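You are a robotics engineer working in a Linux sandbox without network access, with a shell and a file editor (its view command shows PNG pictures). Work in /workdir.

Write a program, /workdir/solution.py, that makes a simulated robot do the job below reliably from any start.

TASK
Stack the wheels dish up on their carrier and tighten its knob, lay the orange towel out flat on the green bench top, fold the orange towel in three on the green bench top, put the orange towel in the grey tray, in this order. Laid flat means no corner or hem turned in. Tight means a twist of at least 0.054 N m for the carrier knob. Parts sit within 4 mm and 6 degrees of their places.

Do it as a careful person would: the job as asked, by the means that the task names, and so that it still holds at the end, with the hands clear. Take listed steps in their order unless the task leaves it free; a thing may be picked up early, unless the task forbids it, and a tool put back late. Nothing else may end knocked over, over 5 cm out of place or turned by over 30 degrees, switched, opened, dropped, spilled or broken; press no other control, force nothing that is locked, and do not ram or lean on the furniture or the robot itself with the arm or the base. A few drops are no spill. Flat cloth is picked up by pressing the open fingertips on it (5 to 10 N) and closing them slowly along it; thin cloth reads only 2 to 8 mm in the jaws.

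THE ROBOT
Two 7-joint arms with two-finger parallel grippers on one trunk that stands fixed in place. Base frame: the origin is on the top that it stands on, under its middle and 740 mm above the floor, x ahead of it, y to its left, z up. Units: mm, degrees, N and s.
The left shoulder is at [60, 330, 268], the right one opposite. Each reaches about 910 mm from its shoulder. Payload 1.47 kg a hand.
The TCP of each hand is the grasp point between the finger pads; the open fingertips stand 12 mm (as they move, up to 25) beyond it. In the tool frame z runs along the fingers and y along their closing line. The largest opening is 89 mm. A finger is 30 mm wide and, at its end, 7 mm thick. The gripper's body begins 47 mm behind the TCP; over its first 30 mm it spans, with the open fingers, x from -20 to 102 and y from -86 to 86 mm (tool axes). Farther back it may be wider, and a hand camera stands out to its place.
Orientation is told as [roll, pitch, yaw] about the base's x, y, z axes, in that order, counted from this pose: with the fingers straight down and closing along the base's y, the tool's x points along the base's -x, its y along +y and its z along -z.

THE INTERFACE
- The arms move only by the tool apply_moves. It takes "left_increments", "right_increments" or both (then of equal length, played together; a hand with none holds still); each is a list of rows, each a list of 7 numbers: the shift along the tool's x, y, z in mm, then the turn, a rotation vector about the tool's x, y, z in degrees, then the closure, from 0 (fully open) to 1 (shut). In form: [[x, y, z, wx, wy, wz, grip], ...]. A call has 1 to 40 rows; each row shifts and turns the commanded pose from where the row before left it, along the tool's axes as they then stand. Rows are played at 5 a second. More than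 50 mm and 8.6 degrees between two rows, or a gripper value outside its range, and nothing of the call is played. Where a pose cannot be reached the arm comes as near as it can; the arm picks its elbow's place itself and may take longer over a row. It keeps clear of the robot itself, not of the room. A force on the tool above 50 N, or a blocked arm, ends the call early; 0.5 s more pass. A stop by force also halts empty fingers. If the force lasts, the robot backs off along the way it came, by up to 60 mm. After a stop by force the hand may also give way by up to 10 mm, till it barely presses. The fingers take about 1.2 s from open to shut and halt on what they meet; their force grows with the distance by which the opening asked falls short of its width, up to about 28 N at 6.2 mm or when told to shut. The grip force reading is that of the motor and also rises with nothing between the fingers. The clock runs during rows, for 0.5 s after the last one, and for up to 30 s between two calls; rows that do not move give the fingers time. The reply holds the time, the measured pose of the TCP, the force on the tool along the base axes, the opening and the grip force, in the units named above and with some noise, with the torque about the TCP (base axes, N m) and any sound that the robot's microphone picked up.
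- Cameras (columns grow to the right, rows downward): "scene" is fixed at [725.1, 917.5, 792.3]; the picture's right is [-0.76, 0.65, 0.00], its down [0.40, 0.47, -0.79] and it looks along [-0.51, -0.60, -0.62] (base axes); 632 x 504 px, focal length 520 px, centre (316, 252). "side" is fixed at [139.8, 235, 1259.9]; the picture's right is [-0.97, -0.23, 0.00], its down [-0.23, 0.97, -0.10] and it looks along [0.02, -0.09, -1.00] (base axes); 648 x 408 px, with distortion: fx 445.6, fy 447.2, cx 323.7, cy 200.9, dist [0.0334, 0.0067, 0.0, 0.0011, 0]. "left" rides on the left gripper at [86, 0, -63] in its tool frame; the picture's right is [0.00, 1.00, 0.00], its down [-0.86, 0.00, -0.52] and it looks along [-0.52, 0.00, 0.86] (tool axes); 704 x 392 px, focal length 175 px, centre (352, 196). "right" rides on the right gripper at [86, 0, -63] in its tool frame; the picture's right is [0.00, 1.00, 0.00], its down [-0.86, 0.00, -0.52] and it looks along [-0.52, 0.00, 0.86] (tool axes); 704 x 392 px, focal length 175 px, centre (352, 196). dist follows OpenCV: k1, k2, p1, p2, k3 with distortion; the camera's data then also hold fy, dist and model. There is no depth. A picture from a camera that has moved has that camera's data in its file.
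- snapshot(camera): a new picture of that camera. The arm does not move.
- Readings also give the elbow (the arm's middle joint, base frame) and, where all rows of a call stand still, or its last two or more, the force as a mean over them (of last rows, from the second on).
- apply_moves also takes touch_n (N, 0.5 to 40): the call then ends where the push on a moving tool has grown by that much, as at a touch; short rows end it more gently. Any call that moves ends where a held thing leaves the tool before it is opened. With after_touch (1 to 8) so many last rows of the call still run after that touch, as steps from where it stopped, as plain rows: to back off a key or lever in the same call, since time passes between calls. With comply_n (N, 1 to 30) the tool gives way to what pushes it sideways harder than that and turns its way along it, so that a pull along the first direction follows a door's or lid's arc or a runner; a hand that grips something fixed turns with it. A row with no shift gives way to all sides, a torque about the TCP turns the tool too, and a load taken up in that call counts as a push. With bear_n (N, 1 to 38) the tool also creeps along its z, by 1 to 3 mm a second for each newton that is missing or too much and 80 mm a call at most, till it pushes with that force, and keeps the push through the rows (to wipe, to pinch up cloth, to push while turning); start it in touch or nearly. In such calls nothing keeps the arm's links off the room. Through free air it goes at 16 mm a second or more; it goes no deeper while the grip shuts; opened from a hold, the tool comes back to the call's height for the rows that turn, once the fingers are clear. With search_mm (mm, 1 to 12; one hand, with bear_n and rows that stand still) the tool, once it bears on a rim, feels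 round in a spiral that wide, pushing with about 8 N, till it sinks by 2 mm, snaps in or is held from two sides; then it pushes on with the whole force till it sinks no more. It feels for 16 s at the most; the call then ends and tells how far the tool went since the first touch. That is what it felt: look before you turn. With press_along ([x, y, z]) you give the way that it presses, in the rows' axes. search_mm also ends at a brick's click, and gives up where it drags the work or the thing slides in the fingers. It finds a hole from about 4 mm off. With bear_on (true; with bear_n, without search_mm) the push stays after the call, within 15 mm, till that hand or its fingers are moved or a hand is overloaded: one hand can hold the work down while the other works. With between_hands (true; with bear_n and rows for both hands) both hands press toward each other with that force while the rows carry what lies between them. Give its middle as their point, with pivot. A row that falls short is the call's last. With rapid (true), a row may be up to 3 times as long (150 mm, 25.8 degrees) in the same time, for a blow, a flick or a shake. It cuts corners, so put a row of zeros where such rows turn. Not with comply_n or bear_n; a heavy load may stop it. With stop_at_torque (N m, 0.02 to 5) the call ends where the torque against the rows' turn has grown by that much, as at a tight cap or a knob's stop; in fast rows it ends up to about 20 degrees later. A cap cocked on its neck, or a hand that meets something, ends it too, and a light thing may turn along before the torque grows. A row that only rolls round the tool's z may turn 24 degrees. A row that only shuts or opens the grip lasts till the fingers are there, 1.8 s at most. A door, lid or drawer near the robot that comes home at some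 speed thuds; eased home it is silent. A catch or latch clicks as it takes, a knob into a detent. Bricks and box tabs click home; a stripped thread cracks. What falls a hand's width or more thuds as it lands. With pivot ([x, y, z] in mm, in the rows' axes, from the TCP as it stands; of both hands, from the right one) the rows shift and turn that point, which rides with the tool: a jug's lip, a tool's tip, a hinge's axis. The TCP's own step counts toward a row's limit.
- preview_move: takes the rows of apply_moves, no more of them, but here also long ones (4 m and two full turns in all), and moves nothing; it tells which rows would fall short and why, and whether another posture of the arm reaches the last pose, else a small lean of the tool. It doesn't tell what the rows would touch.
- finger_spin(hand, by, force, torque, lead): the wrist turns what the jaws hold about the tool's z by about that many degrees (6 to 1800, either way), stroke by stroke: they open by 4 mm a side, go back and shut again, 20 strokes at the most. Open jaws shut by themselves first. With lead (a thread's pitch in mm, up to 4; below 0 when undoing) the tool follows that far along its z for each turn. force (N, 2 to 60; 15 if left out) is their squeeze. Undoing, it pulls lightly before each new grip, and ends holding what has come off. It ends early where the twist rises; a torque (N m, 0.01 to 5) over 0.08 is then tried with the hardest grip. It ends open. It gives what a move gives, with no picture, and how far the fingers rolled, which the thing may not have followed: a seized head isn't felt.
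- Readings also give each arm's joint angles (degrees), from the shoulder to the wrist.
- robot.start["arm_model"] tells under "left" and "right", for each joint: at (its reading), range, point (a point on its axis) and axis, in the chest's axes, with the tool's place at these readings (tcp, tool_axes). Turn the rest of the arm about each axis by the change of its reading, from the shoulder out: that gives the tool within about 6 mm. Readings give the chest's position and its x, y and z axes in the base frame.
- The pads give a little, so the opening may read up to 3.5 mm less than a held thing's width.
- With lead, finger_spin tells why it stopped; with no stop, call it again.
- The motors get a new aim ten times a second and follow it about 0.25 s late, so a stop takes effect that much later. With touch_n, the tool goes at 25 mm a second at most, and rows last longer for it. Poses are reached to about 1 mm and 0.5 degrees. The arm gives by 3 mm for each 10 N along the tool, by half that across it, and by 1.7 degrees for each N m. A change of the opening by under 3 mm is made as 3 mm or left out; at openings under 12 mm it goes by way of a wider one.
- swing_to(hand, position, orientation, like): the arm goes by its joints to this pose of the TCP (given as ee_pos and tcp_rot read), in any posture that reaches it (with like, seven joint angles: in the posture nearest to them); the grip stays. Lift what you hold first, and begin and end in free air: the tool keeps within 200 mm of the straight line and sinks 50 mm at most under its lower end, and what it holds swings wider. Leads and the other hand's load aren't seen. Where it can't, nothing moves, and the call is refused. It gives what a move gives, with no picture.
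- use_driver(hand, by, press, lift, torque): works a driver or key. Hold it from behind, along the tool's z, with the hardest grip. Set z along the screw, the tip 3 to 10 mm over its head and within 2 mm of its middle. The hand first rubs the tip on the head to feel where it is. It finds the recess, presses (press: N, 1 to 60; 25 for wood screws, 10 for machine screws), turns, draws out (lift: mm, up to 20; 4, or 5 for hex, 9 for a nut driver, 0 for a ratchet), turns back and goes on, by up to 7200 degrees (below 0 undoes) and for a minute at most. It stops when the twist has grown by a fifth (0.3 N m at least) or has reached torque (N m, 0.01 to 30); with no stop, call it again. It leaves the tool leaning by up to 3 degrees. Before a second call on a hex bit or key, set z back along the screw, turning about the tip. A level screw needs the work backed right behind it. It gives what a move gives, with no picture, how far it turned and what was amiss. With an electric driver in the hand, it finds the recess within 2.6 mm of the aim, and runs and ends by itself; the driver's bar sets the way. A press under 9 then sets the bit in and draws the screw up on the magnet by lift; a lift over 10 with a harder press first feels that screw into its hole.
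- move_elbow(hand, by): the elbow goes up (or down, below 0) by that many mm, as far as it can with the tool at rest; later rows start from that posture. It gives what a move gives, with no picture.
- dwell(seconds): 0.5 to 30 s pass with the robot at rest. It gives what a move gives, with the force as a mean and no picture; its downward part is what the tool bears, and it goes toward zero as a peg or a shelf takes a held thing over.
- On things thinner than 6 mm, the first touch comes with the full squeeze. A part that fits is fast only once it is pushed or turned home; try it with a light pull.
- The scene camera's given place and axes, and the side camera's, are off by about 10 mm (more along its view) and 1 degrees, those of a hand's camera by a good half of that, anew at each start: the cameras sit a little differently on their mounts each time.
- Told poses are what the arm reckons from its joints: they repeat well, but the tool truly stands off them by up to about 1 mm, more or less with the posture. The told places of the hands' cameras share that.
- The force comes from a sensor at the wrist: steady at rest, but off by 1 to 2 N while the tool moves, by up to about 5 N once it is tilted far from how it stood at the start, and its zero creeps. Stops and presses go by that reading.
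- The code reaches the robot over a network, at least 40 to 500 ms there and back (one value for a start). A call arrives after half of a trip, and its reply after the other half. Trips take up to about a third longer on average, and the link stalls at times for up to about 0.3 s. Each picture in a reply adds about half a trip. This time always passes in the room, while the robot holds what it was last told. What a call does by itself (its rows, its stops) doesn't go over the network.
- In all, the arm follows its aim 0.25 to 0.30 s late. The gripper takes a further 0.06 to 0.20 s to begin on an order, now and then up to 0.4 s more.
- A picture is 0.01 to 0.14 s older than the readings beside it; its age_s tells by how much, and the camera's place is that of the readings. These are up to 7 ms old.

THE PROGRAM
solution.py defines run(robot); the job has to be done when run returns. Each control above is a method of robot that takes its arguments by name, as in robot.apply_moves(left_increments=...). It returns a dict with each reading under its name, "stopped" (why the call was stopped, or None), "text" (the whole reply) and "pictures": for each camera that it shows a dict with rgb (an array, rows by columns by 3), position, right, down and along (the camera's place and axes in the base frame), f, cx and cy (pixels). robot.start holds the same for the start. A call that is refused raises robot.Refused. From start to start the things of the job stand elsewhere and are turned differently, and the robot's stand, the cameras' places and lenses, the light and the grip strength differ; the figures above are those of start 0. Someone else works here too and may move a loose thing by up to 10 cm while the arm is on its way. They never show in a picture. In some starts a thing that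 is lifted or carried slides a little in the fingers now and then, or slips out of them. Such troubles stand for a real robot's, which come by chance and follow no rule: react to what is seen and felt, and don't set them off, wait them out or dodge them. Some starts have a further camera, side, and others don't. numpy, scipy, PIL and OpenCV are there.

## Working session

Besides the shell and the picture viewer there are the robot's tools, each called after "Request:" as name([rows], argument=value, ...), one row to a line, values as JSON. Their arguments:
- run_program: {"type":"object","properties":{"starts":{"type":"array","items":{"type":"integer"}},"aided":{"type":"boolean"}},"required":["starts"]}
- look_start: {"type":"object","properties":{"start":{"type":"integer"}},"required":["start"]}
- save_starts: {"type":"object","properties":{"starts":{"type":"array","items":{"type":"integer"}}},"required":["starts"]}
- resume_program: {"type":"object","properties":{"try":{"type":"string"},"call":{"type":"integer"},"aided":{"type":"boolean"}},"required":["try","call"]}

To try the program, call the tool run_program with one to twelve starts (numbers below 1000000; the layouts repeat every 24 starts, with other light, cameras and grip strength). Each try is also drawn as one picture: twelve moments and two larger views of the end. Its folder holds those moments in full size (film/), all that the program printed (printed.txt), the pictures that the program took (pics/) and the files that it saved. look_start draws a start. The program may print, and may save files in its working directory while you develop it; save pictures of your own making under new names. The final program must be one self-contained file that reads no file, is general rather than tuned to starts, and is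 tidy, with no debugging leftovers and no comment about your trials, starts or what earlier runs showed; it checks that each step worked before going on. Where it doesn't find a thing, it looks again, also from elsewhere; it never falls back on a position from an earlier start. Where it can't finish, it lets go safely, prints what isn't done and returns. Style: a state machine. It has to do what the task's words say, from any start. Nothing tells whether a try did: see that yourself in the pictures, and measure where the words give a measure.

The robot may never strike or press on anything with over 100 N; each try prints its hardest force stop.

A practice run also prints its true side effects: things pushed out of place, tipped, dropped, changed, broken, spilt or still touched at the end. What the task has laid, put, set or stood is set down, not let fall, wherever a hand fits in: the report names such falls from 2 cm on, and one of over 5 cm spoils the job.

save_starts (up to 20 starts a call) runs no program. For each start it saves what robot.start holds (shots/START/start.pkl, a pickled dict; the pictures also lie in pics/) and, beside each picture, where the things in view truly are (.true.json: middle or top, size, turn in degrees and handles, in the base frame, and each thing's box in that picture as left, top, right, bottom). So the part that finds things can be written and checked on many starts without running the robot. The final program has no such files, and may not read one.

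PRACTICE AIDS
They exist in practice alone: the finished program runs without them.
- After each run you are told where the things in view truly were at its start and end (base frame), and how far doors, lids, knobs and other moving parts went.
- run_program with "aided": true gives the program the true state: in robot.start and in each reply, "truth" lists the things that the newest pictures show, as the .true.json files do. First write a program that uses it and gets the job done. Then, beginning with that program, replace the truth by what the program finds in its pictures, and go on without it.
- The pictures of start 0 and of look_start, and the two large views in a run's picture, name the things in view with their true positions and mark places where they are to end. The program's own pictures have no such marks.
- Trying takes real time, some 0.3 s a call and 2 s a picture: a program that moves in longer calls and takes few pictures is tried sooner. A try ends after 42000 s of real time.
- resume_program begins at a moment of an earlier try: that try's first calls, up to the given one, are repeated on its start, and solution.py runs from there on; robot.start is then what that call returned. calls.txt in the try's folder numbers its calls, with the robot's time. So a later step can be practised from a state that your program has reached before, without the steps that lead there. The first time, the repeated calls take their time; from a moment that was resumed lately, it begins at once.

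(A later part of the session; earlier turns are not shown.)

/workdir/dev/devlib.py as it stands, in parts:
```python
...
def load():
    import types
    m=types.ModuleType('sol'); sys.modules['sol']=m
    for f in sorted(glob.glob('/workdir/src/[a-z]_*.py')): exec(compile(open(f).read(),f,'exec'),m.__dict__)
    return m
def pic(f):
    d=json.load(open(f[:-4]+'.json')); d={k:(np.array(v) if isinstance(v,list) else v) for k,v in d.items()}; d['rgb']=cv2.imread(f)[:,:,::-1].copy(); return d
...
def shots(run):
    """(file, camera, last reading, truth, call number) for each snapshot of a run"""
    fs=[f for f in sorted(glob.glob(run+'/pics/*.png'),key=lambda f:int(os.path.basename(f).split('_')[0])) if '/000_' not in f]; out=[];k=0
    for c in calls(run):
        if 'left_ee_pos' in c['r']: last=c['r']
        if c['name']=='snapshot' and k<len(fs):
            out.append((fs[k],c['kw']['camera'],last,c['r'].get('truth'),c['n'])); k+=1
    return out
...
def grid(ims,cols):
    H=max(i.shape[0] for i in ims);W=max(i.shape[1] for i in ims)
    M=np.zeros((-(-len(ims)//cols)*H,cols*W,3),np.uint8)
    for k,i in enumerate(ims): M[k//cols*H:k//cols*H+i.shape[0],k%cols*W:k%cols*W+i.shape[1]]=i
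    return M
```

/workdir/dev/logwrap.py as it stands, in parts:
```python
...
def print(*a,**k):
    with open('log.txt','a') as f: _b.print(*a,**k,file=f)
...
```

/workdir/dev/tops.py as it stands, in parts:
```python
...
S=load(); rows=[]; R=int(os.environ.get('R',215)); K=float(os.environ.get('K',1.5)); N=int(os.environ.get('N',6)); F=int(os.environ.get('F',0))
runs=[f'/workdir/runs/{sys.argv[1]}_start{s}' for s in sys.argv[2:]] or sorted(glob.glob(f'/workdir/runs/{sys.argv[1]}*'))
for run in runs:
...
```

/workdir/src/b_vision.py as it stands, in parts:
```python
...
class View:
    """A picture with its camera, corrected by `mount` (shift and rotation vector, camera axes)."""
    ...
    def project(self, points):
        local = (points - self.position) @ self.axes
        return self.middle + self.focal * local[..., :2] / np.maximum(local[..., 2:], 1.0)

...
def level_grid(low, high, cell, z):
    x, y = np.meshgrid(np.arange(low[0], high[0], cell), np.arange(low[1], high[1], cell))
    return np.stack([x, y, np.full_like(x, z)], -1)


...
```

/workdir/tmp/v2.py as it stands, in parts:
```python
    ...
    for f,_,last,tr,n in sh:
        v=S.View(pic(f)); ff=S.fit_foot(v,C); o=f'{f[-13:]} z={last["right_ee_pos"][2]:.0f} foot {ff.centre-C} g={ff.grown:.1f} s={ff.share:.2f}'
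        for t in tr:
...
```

View /workdir/tmp/a.png

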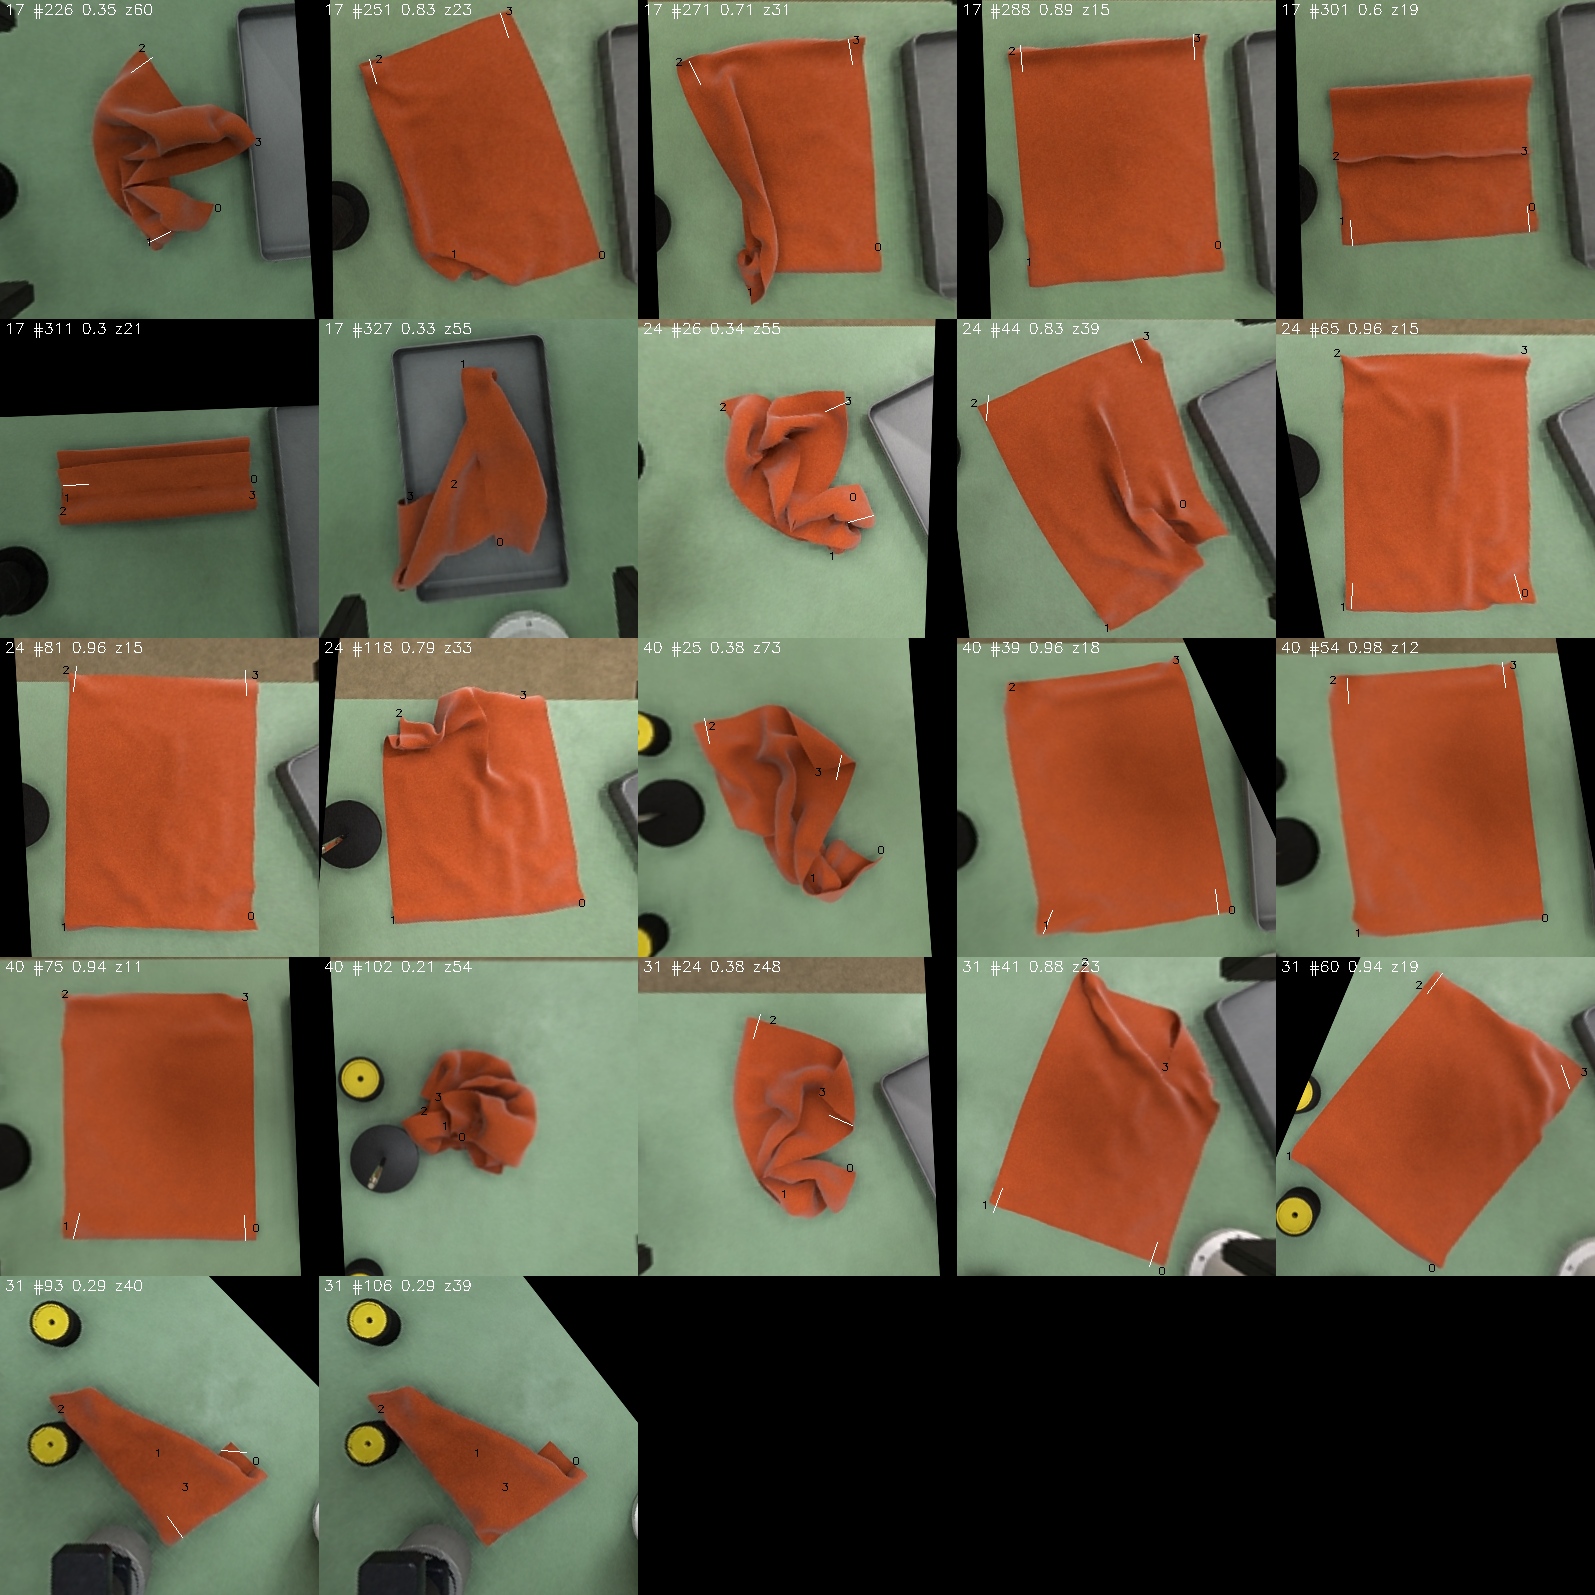

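```bash
cd /workdir; cat > tmp/t1.py <<'E'
import sys,re; sys.path.insert(0,'/workdir/dev')
from devlib import *
for run in sorted(glob.glob(f'runs/{sys.argv[1]}*')):
    L=open(run+'/log.txt').read().split('\n'); SH=shots(run)
    for i,l in enumerate(L):
        if l.startswith('DEV outline'):
            nx=next((int(m.split()[2]) for m in L[i:] if re.match(r'DEV [A-Z_]+ \d',m)),10**6)
            f,cam,last,tr,n=[s for s in SH if s[4]<=nx and s[1]!='scene'][-1]; t=[x for x in tr if x['name']=='orange towel'][0]
            if t['lies_open']<.85: continue
            c=np.array(t['own_corners']); print(run[9:],n,t['lies_open'],t['top_z'],np.linalg.norm((c-np.roll(c,-1,0))[:,:2],axis=1).round(),c[:,2],re.findall(r'-?\d+',l)[3:],L[i+1][10:])
E
python3 tmp/t1.py 006; for s in 24 40 31 33 56; do echo == $s; grep 'pinch\|site\|SPREAD_TOWEL:' runs/006_start$s/log.txt | sed 's/np.float64//g; s/array//g; s/  */ /g' | cut -c5-120; done
```

```text
start17 288 0.89 15.0 [257. 287. 252. 281.] [1. 1. 1. 1.] ['317', '263', '98'] 0 6 0.956
start24 65 0.96 15.0 [247. 342. 252. 328.] [1. 1. 7. 1.] ['348', '256', '104'] 0 10 0.959
start24 81 0.96 15.0 [252. 347. 256. 326.] [1. 1. 5. 0.] ['347', '259', '106'] 0 6 0.965
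start31 41 0.88 23.0 [255. 354. 178. 275.] [1. 5. 1. 2.] ['349', '256', '96'] 0 78 0.88
start31 60 0.94 19.0 [246. 289. 252. 335.] [ 1. 19.  3.  1.] ['342', '260', '103'] 0 19 0.941
start32 59 0.89 20.0 [246. 265. 248. 310.] [1. 1. 1. 1.] ['331', '256', '98'] 0 24 0.94
start32 72 0.86 27.0 [238. 250. 249. 301.] [1. 1. 2. 1.] ['323', '268', '96'] 0 23 0.908
start32 86 0.91 16.0 [250. 289. 251. 312.] [1. 1. 6. 1.] ['329', '264', '101'] 0 14 0.95
start33 63 0.88 22.0 [255. 335. 185. 346.] [1. 1. 1. 1.] ['349', '251', '95'] 0 24 0.889
start39 49 0.89 23.0 [230. 245. 217. 286.] [ 1.  1. 16.  3.] ['328', '255', '97'] 0 27 0.949
start39 69 0.89 26.0 [222. 240. 248. 312.] [7. 2. 1. 1.] ['334', '294', '99'] 0 54 0.825
start39 88 0.91 21.0 [210. 259. 250. 311.] [ 1.  1.  6. 14.] ['350', '265', '102'] 0 43 0.898
start39 106 0.95 19.0 [227. 319. 246. 305.] [1. 1. 9. 9.] ['364', '259', '105'] 0 34 0.903
start40 39 0.96 18.0 [252. 324. 224. 346.] [ 1.  3.  1. 13.] ['350', '261', '105'] 0 21 0.94
start40 54 0.98 12.0 [253. 344. 244. 345.] [ 1.  1.  1. 10.] ['354', '256', '107'] 0 13 0.959
start40 75 0.94 11.0 [256. 313. 243. 311.] [1. 1. 8. 1.] ['331', '258', '101'] 0 15 0.967
start41 90 0.92 18.0 [236. 345. 246. 327.] [ 8.  1.  8. 10.] ['348', '254', '101'] 0 22 0.932
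start56 89 0.92 16.0 [229. 350. 245. 322.] [1. 1. 9. 1.] ['350', '258', '103'] 0 20 0.926
== 24
pinch [2.7, 8.0] [([437., -46., 24., 22., 0., 0.]), ([285., -78., 24., 195., -0., -0.])]
site [335. 45. -75. 270.]
pinch [2.4, 2.7] [([412., 174., 24., 84., 0., 0.]), ([489., -28., 24., -70., 0., -0.])]
site [355. 65. 0. 214.]
pinch [2.7, 2.7] [([180., 166., 26., 88., -1., -15.]), ([192., -58., 24., -75., 0., -0.])]
site [355. 65. 0. 241.]
pinch [3.2, 2.4] [([537., 176., 24., 82., 0., 0.]), ([531., -55., 24., -87., 0., -0.])]
AD_TOWEL: stopped in row 10 (right hand): the held thing left the tool; the commanded pose is now the measured one
== 40
pinch [3.6, 2.4] [([382., 72., 24., 100., -0., 0.]), ([ 333., -106., 24., -102., -0., -0.])]
site [ 335. -100. 0. 225.]
pinch [3.2, 2.4] [([162., -21., 24., 68., 0., 0.]), ([ 189., -249., 26., -81., -5., 30.])]
site [ 335. -100. 0. 241.]
pinch [2.7, 2.7] [([488., 37., 24., 91., -0., 0.]), ([ 509., -174., 24., -83., 0., -0.])]
site [ 335. -100. 0. 210.]
pinch [3.6, 10.9] [([178., 14., 24., 75., 0., 0.]), ([ 175., -214., 26., -88., -1., 22.])]
AD_TOWEL: the towel slipped out
== 31
pinch [2.6, 4.0] [([ 488., -122., 24., 74., 0., 0.]), ([ 361., -235., 24., 158., -0., 0.])]
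site [ 275. -115. -40. 213.]
pinch [2.6, 3.6] [([165., -19., 24., 69., 0., 0.]), ([ 92., -229., 26., 71., 10., 28.])]
site [ 275. -115. -40. 234.]
pinch [3.3, 1.3] [([ 467., -114., 24., 53., 0., 0.]), ([ 341., -290., 25., -71., 2., -7.])]
site [ 275. -115. 50. 316.]
pinch [0.0, 0.0] [([ 43., -76., 26., -54., 13., -18.]), ([ 145., -156., 26., -4., 22., -1.])]
== 33
pinch [5.5, 2.9] [([ 429., -140., 24., 42., 0., 0.]), ([ 370., -271., 24., -133., -0., -0.])]
site [ 320. -135. 45. 199.]
== 56
pinch [3.6, 2.9] [([481., -15., 24., 76., 0., 0.]), ([ 410., -171., 24., -112., -0., -0.])]
site [350. -80. 0. 171.]
pinch [3.6, 2.3] [([203., 38., 24., 61., 0., 0.]), ([ 174., -174., 26., -75., -4., 14.])]
site [350. -80. 0. 228.]
pinch [2.3, 3.2] [([503., 35., 24., 81., 0., 0.]), ([ 521., -144., 24., -83., 0., -0.])]
site [350. -80. 0. 178.]
pinch [2.9, 4.0] [([474., 45., 24., 103., -0., 0.]), ([ 490., -168., 24., -90., 0., -0.])]
site [350. -80. 0. 219.]
```

```bash
cd /workdir; python3 - <<'E'
import sys; sys.path.insert(0,'dev')
from devlib import *
S=load(); ims=[]
for s in (32,56,39,17,24,41):
    for f,cam,last,tr,n in shots(f'runs/006_start{s}'):
        if cam=='scene':
            v=S.View(pic(f)); m=(np.array(last['left_ee_pos'])+last['right_ee_pos'])/2-[0,0,170]; p=v.project(m); r=230*v.focal[0]/np.linalg.norm(m-v.position)
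            im=cv2.resize(cv2.getRectSubPix(cv2.imread(f),(int(2*r),int(2*r)),tuple(p)),(300,300),interpolation=cv2.INTER_CUBIC); cv2.putText(im,f'{s} #{n}',(4,14),0,.5,(0,0,0))
            t=[x for x in tr if x['name']=='orange towel'][0]
            for k,c in enumerate(t['own_corners']): q=(v.project(np.array(c))-p)*150/r+150; cv2.putText(im,f'{k}:{c[2]:.0f}',(int(q[0])-3,int(q[1])+3),0,.4,(255,0,0))
            ims.append(im)
cv2.imwrite('tmp/b.png',grid(ims[:20],5))
E
```

```text
(no output)
```

View /workdir/tmp/b.png

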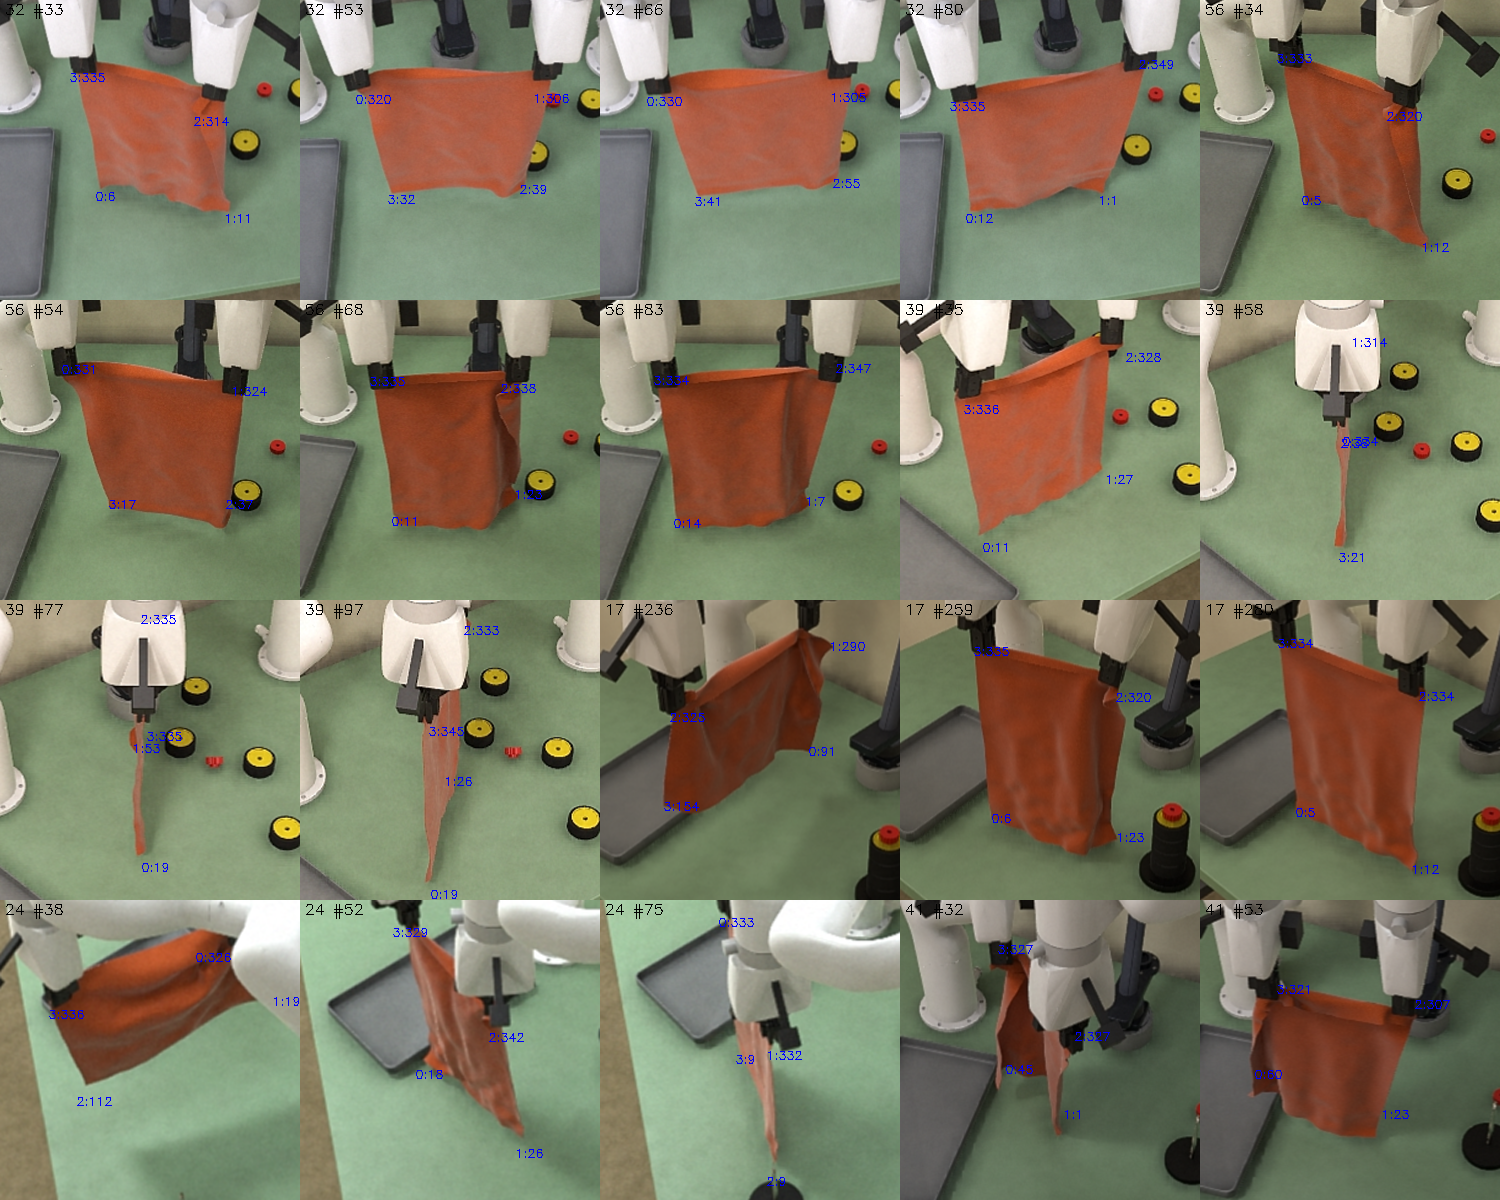

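```bash
cd /workdir; cat > dev/zoom.py <<'E'
"""zoom.py RUN start:call:corner ... : rectified 110 mm patches round true corners"""
import sys; sys.path.insert(0,'/workdir/dev')
from devlib import *
S=load(); ims=[]
for a in sys.argv[2:]:
    s,n,k=map(int,a.split(':')); f,cam,last,tr,n=[x for x in shots(f'/workdir/runs/{sys.argv[1]}_start{s}') if x[4]>=n and x[1]!='scene'][0]
    t=[x for x in tr if x['name']=='orange towel'][0]; c=np.array(t['own_corners'][k][:2]); v=S.View(pic(f)); g=S.level_grid(c-60,c+60,.4,2.0)
    px=v.project(g).astype(np.float32); im=cv2.remap(cv2.imread(f),px,None,cv2.INTER_CUBIC); im=np.ascontiguousarray(im.transpose(1,0,2)[::-1,::-1])
    cv2.circle(im,(150,150),3,(255,0,0)); cv2.putText(im,f"{s} #{n} c{k} z{t['own_corners'][k][2]:.0f} cam{v.position[2]:.0f}",(4,14),0,.5,(255,255,255)); ims.append(im)
cv2.imwrite('/workdir/tmp/b.png',grid(ims,5))
E
python3 dev/zoom.py 006 24:65:0 24:66:1 24:81:0 24:81:1 24:82:2 32:45:1 32:46:1 32:59:1 32:60:1 32:86:1 40:39:1 40:54:1 40:55:2 17:288:1 17:289:2; python3 dev/show.py 006_start40 78 84 | cut -c1-330;  python3 dev/show.py 006_start24 86 88 | cut -c1-330; python3 dev/show.py 006_start31 66 73 | cut -c1-330
```

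```text
78 t=209 apply_ left=7 right=7 |l [178.6 13.1 25.9] [0 -0 -105] w33.7 F[-0.4 1.5 5.8] Tz0.0 g0 |r [175.2 -212.6 28.6] [0 22 93] w34.9 F[-0.4 -0.7 10.4] Tz0.02 g0  
79 t=210 apply_ left=1 right=1 |l [178.6 13.1 25.9] [0 -0 -105] w33.7 F[-0.4 1.4 5.7] Tz0.01 g0 |r [175.2 -212.6 28.6] [0 22 93] w34.9 F[-1.2 -0.3 8.8] Tz0.02 g1  
80 t=210 apply_ left=1 right=1 |l [179.0 13.1 25.9] [0 -0 -105] w33.7 F[-1.1 0.9 6.2] Tz0.02 g0 |r [175.2 -212.8 28.7] [0 22 93] w34.3 F[-0.9 0.4 5.3] Tz0.03 g0  
81 t=218 apply_ left=5 right=5 |l [179.7 11.0 26.8] [0 -0 -105] w3.6 F[0.1 -1.4 7.6] Tz-0.01 g9 |r [175.9 -211.5 29.0] [-0 22 93] w10.9 F[-0.9 2.3 7.1] Tz0.01 g25  
82 t=223 apply_ left=19 right=19 |l [328.7 19.7 359.3] [-0 -0 -105] w3.2 F[0.1 -3.5 0.0] Tz0.02 g8 |r [325.6 -215.4 360.0] [0 0 90] w10.9 F[-0.1 3.9 0.1] Tz0.01 g25  
83 t=224 apply_ left=14 right=14 touch_n=2.0 |l [328.5 28.3 358.8] [-0 0 -105] w2.7 F[-0.1 0.3 -0.3] Tz0.0 g8 |r [325.3 -222.9 359.4] [0 0 90] w0.0 F[0.1 0.6 0.6] Tz0.0 g15 stopped in row 3 (right hand): the held thing left the tool; the comma 
84 snap camera=scene  
86 t=202 apply_ left=1 right=1 |l [538.4 176.2 26.1] [0 -0 -98] w34.3 F[-1.0 0.3 5.9] Tz0.0 g1 |r [532.9 -53.2 26.3] [-0 -0 93] w34.3 F[-0.9 -0.3 6.3] Tz0.01 g2  
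87 t=209 apply_ left=5 right=5 |l [540.3 175.9 26.6] [0 -0 -98] w3.2 F[2.9 -0.4 3.7] Tz0.05 g7 |r [532.8 -53.0 26.4] [-1 -0 93] w2.4 F[0.6 0.4 5.5] Tz0.0 g4  
88 t=212 apply_ left=18 right=18 |l [496.7 176.9 183.2] [0 0 -92] w2.7 F[-0.2 -0.2 0.1] Tz0.0 g5 |r [488.9 -53.9 182.4] [-0 -0 89] w0.9 F[-0.3 0.1 -0.1] Tz0.0 g0 stopped in row 10 (right hand): the held thing left the tool; the comm 
66 t=148 apply_ left=5 right=5 |l [467.7 -116.5 27.5] [0 -0 -127] w3.3 F[-0.6 -0.8 5.3] Tz-0.01 g9 |r [343.8 -289.8 27.5] [-0 -7 108] w1.3 F[0.3 0.1 7.3] Tz0.02 g1  
67 t=151 apply_ left=10 right=10 |l [432.3 -87.7 201.1] [-0 -0 -126] w2.6 F[-0.2 0.3 -0.3] Tz-0.02 g8 |r [305.6 -255.9 200.8] [5 11 114] w0.7 F[0.0 0.1 -0.5] Tz0.0 g0  
68 t=152 move_e hand=right by=250 |l [432.4 -87.7 200.9] [-0 -0 -126] w2.6 F[0.1 0.1 0.0] Tz-0.02 g8 |r [305.8 -255.9 200.7] [5 11 114] w0.7 F[0.0 0.2 -0.5] Tz0.0 g0  right hand out of reach, approached as far as the arm can: row 1
69 t=154 apply_ left=1 right=1 |l [422.0 -81.1 220.1] [-0 -0 -126] w2.6 F[0.0 0.1 -0.1] Tz-0.01 g9 |r [295.3 -248.5 220.1] [5 11 114] w0.7 F[0.0 0.2 -0.3] Tz0.0 g0  
70 t=155 move_e hand=right by=250 |l [422.0 -81.0 220.3] [-0 -0 -126] w2.6 F[0.0 0.1 -0.2] Tz-0.02 g8 |r [295.3 -248.5 220.0] [5 11 114] w0.7 F[0.0 0.2 -0.3] Tz-0.01 g0  right hand out of reach, approached as far as the arm can: row 1
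71 t=157 apply_ left=7 right=7 |l [351.4 -28.1 359.8] [0 -0 -126] w2.6 F[-0.2 0.7 0.1] Tz-0.03 g8 |r [224.2 -195.2 359.2] [5 11 114] w0.7 F[0.1 0.3 -0.3] Tz0.0 g0  
72 t=158 apply_ left=1 right=1 touch_n=2.0 |l [353.7 -25.7 359.7] [-0 -0 -126] w2.6 F[-0.1 0.4 -0.1] Tz-0.02 g8 |r [223.0 -197.0 359.3] [5 11 114] w0.7 F[0.0 0.2 -0.2] Tz0.0 g0  
73 t=159 move_e hand=right by=250 |l [353.6 -25.7 359.7] [-0 -0 -126] w2.6 F[0.0 0.3 -0.1] Tz-0.02 g8 |r [223.3 -196.9 359.2] [5 11 114] w0.7 F[0.1 0.1 -0.3] Tz0.0 g0  right hand out of reach, approached as far as the arm can: row 1
```

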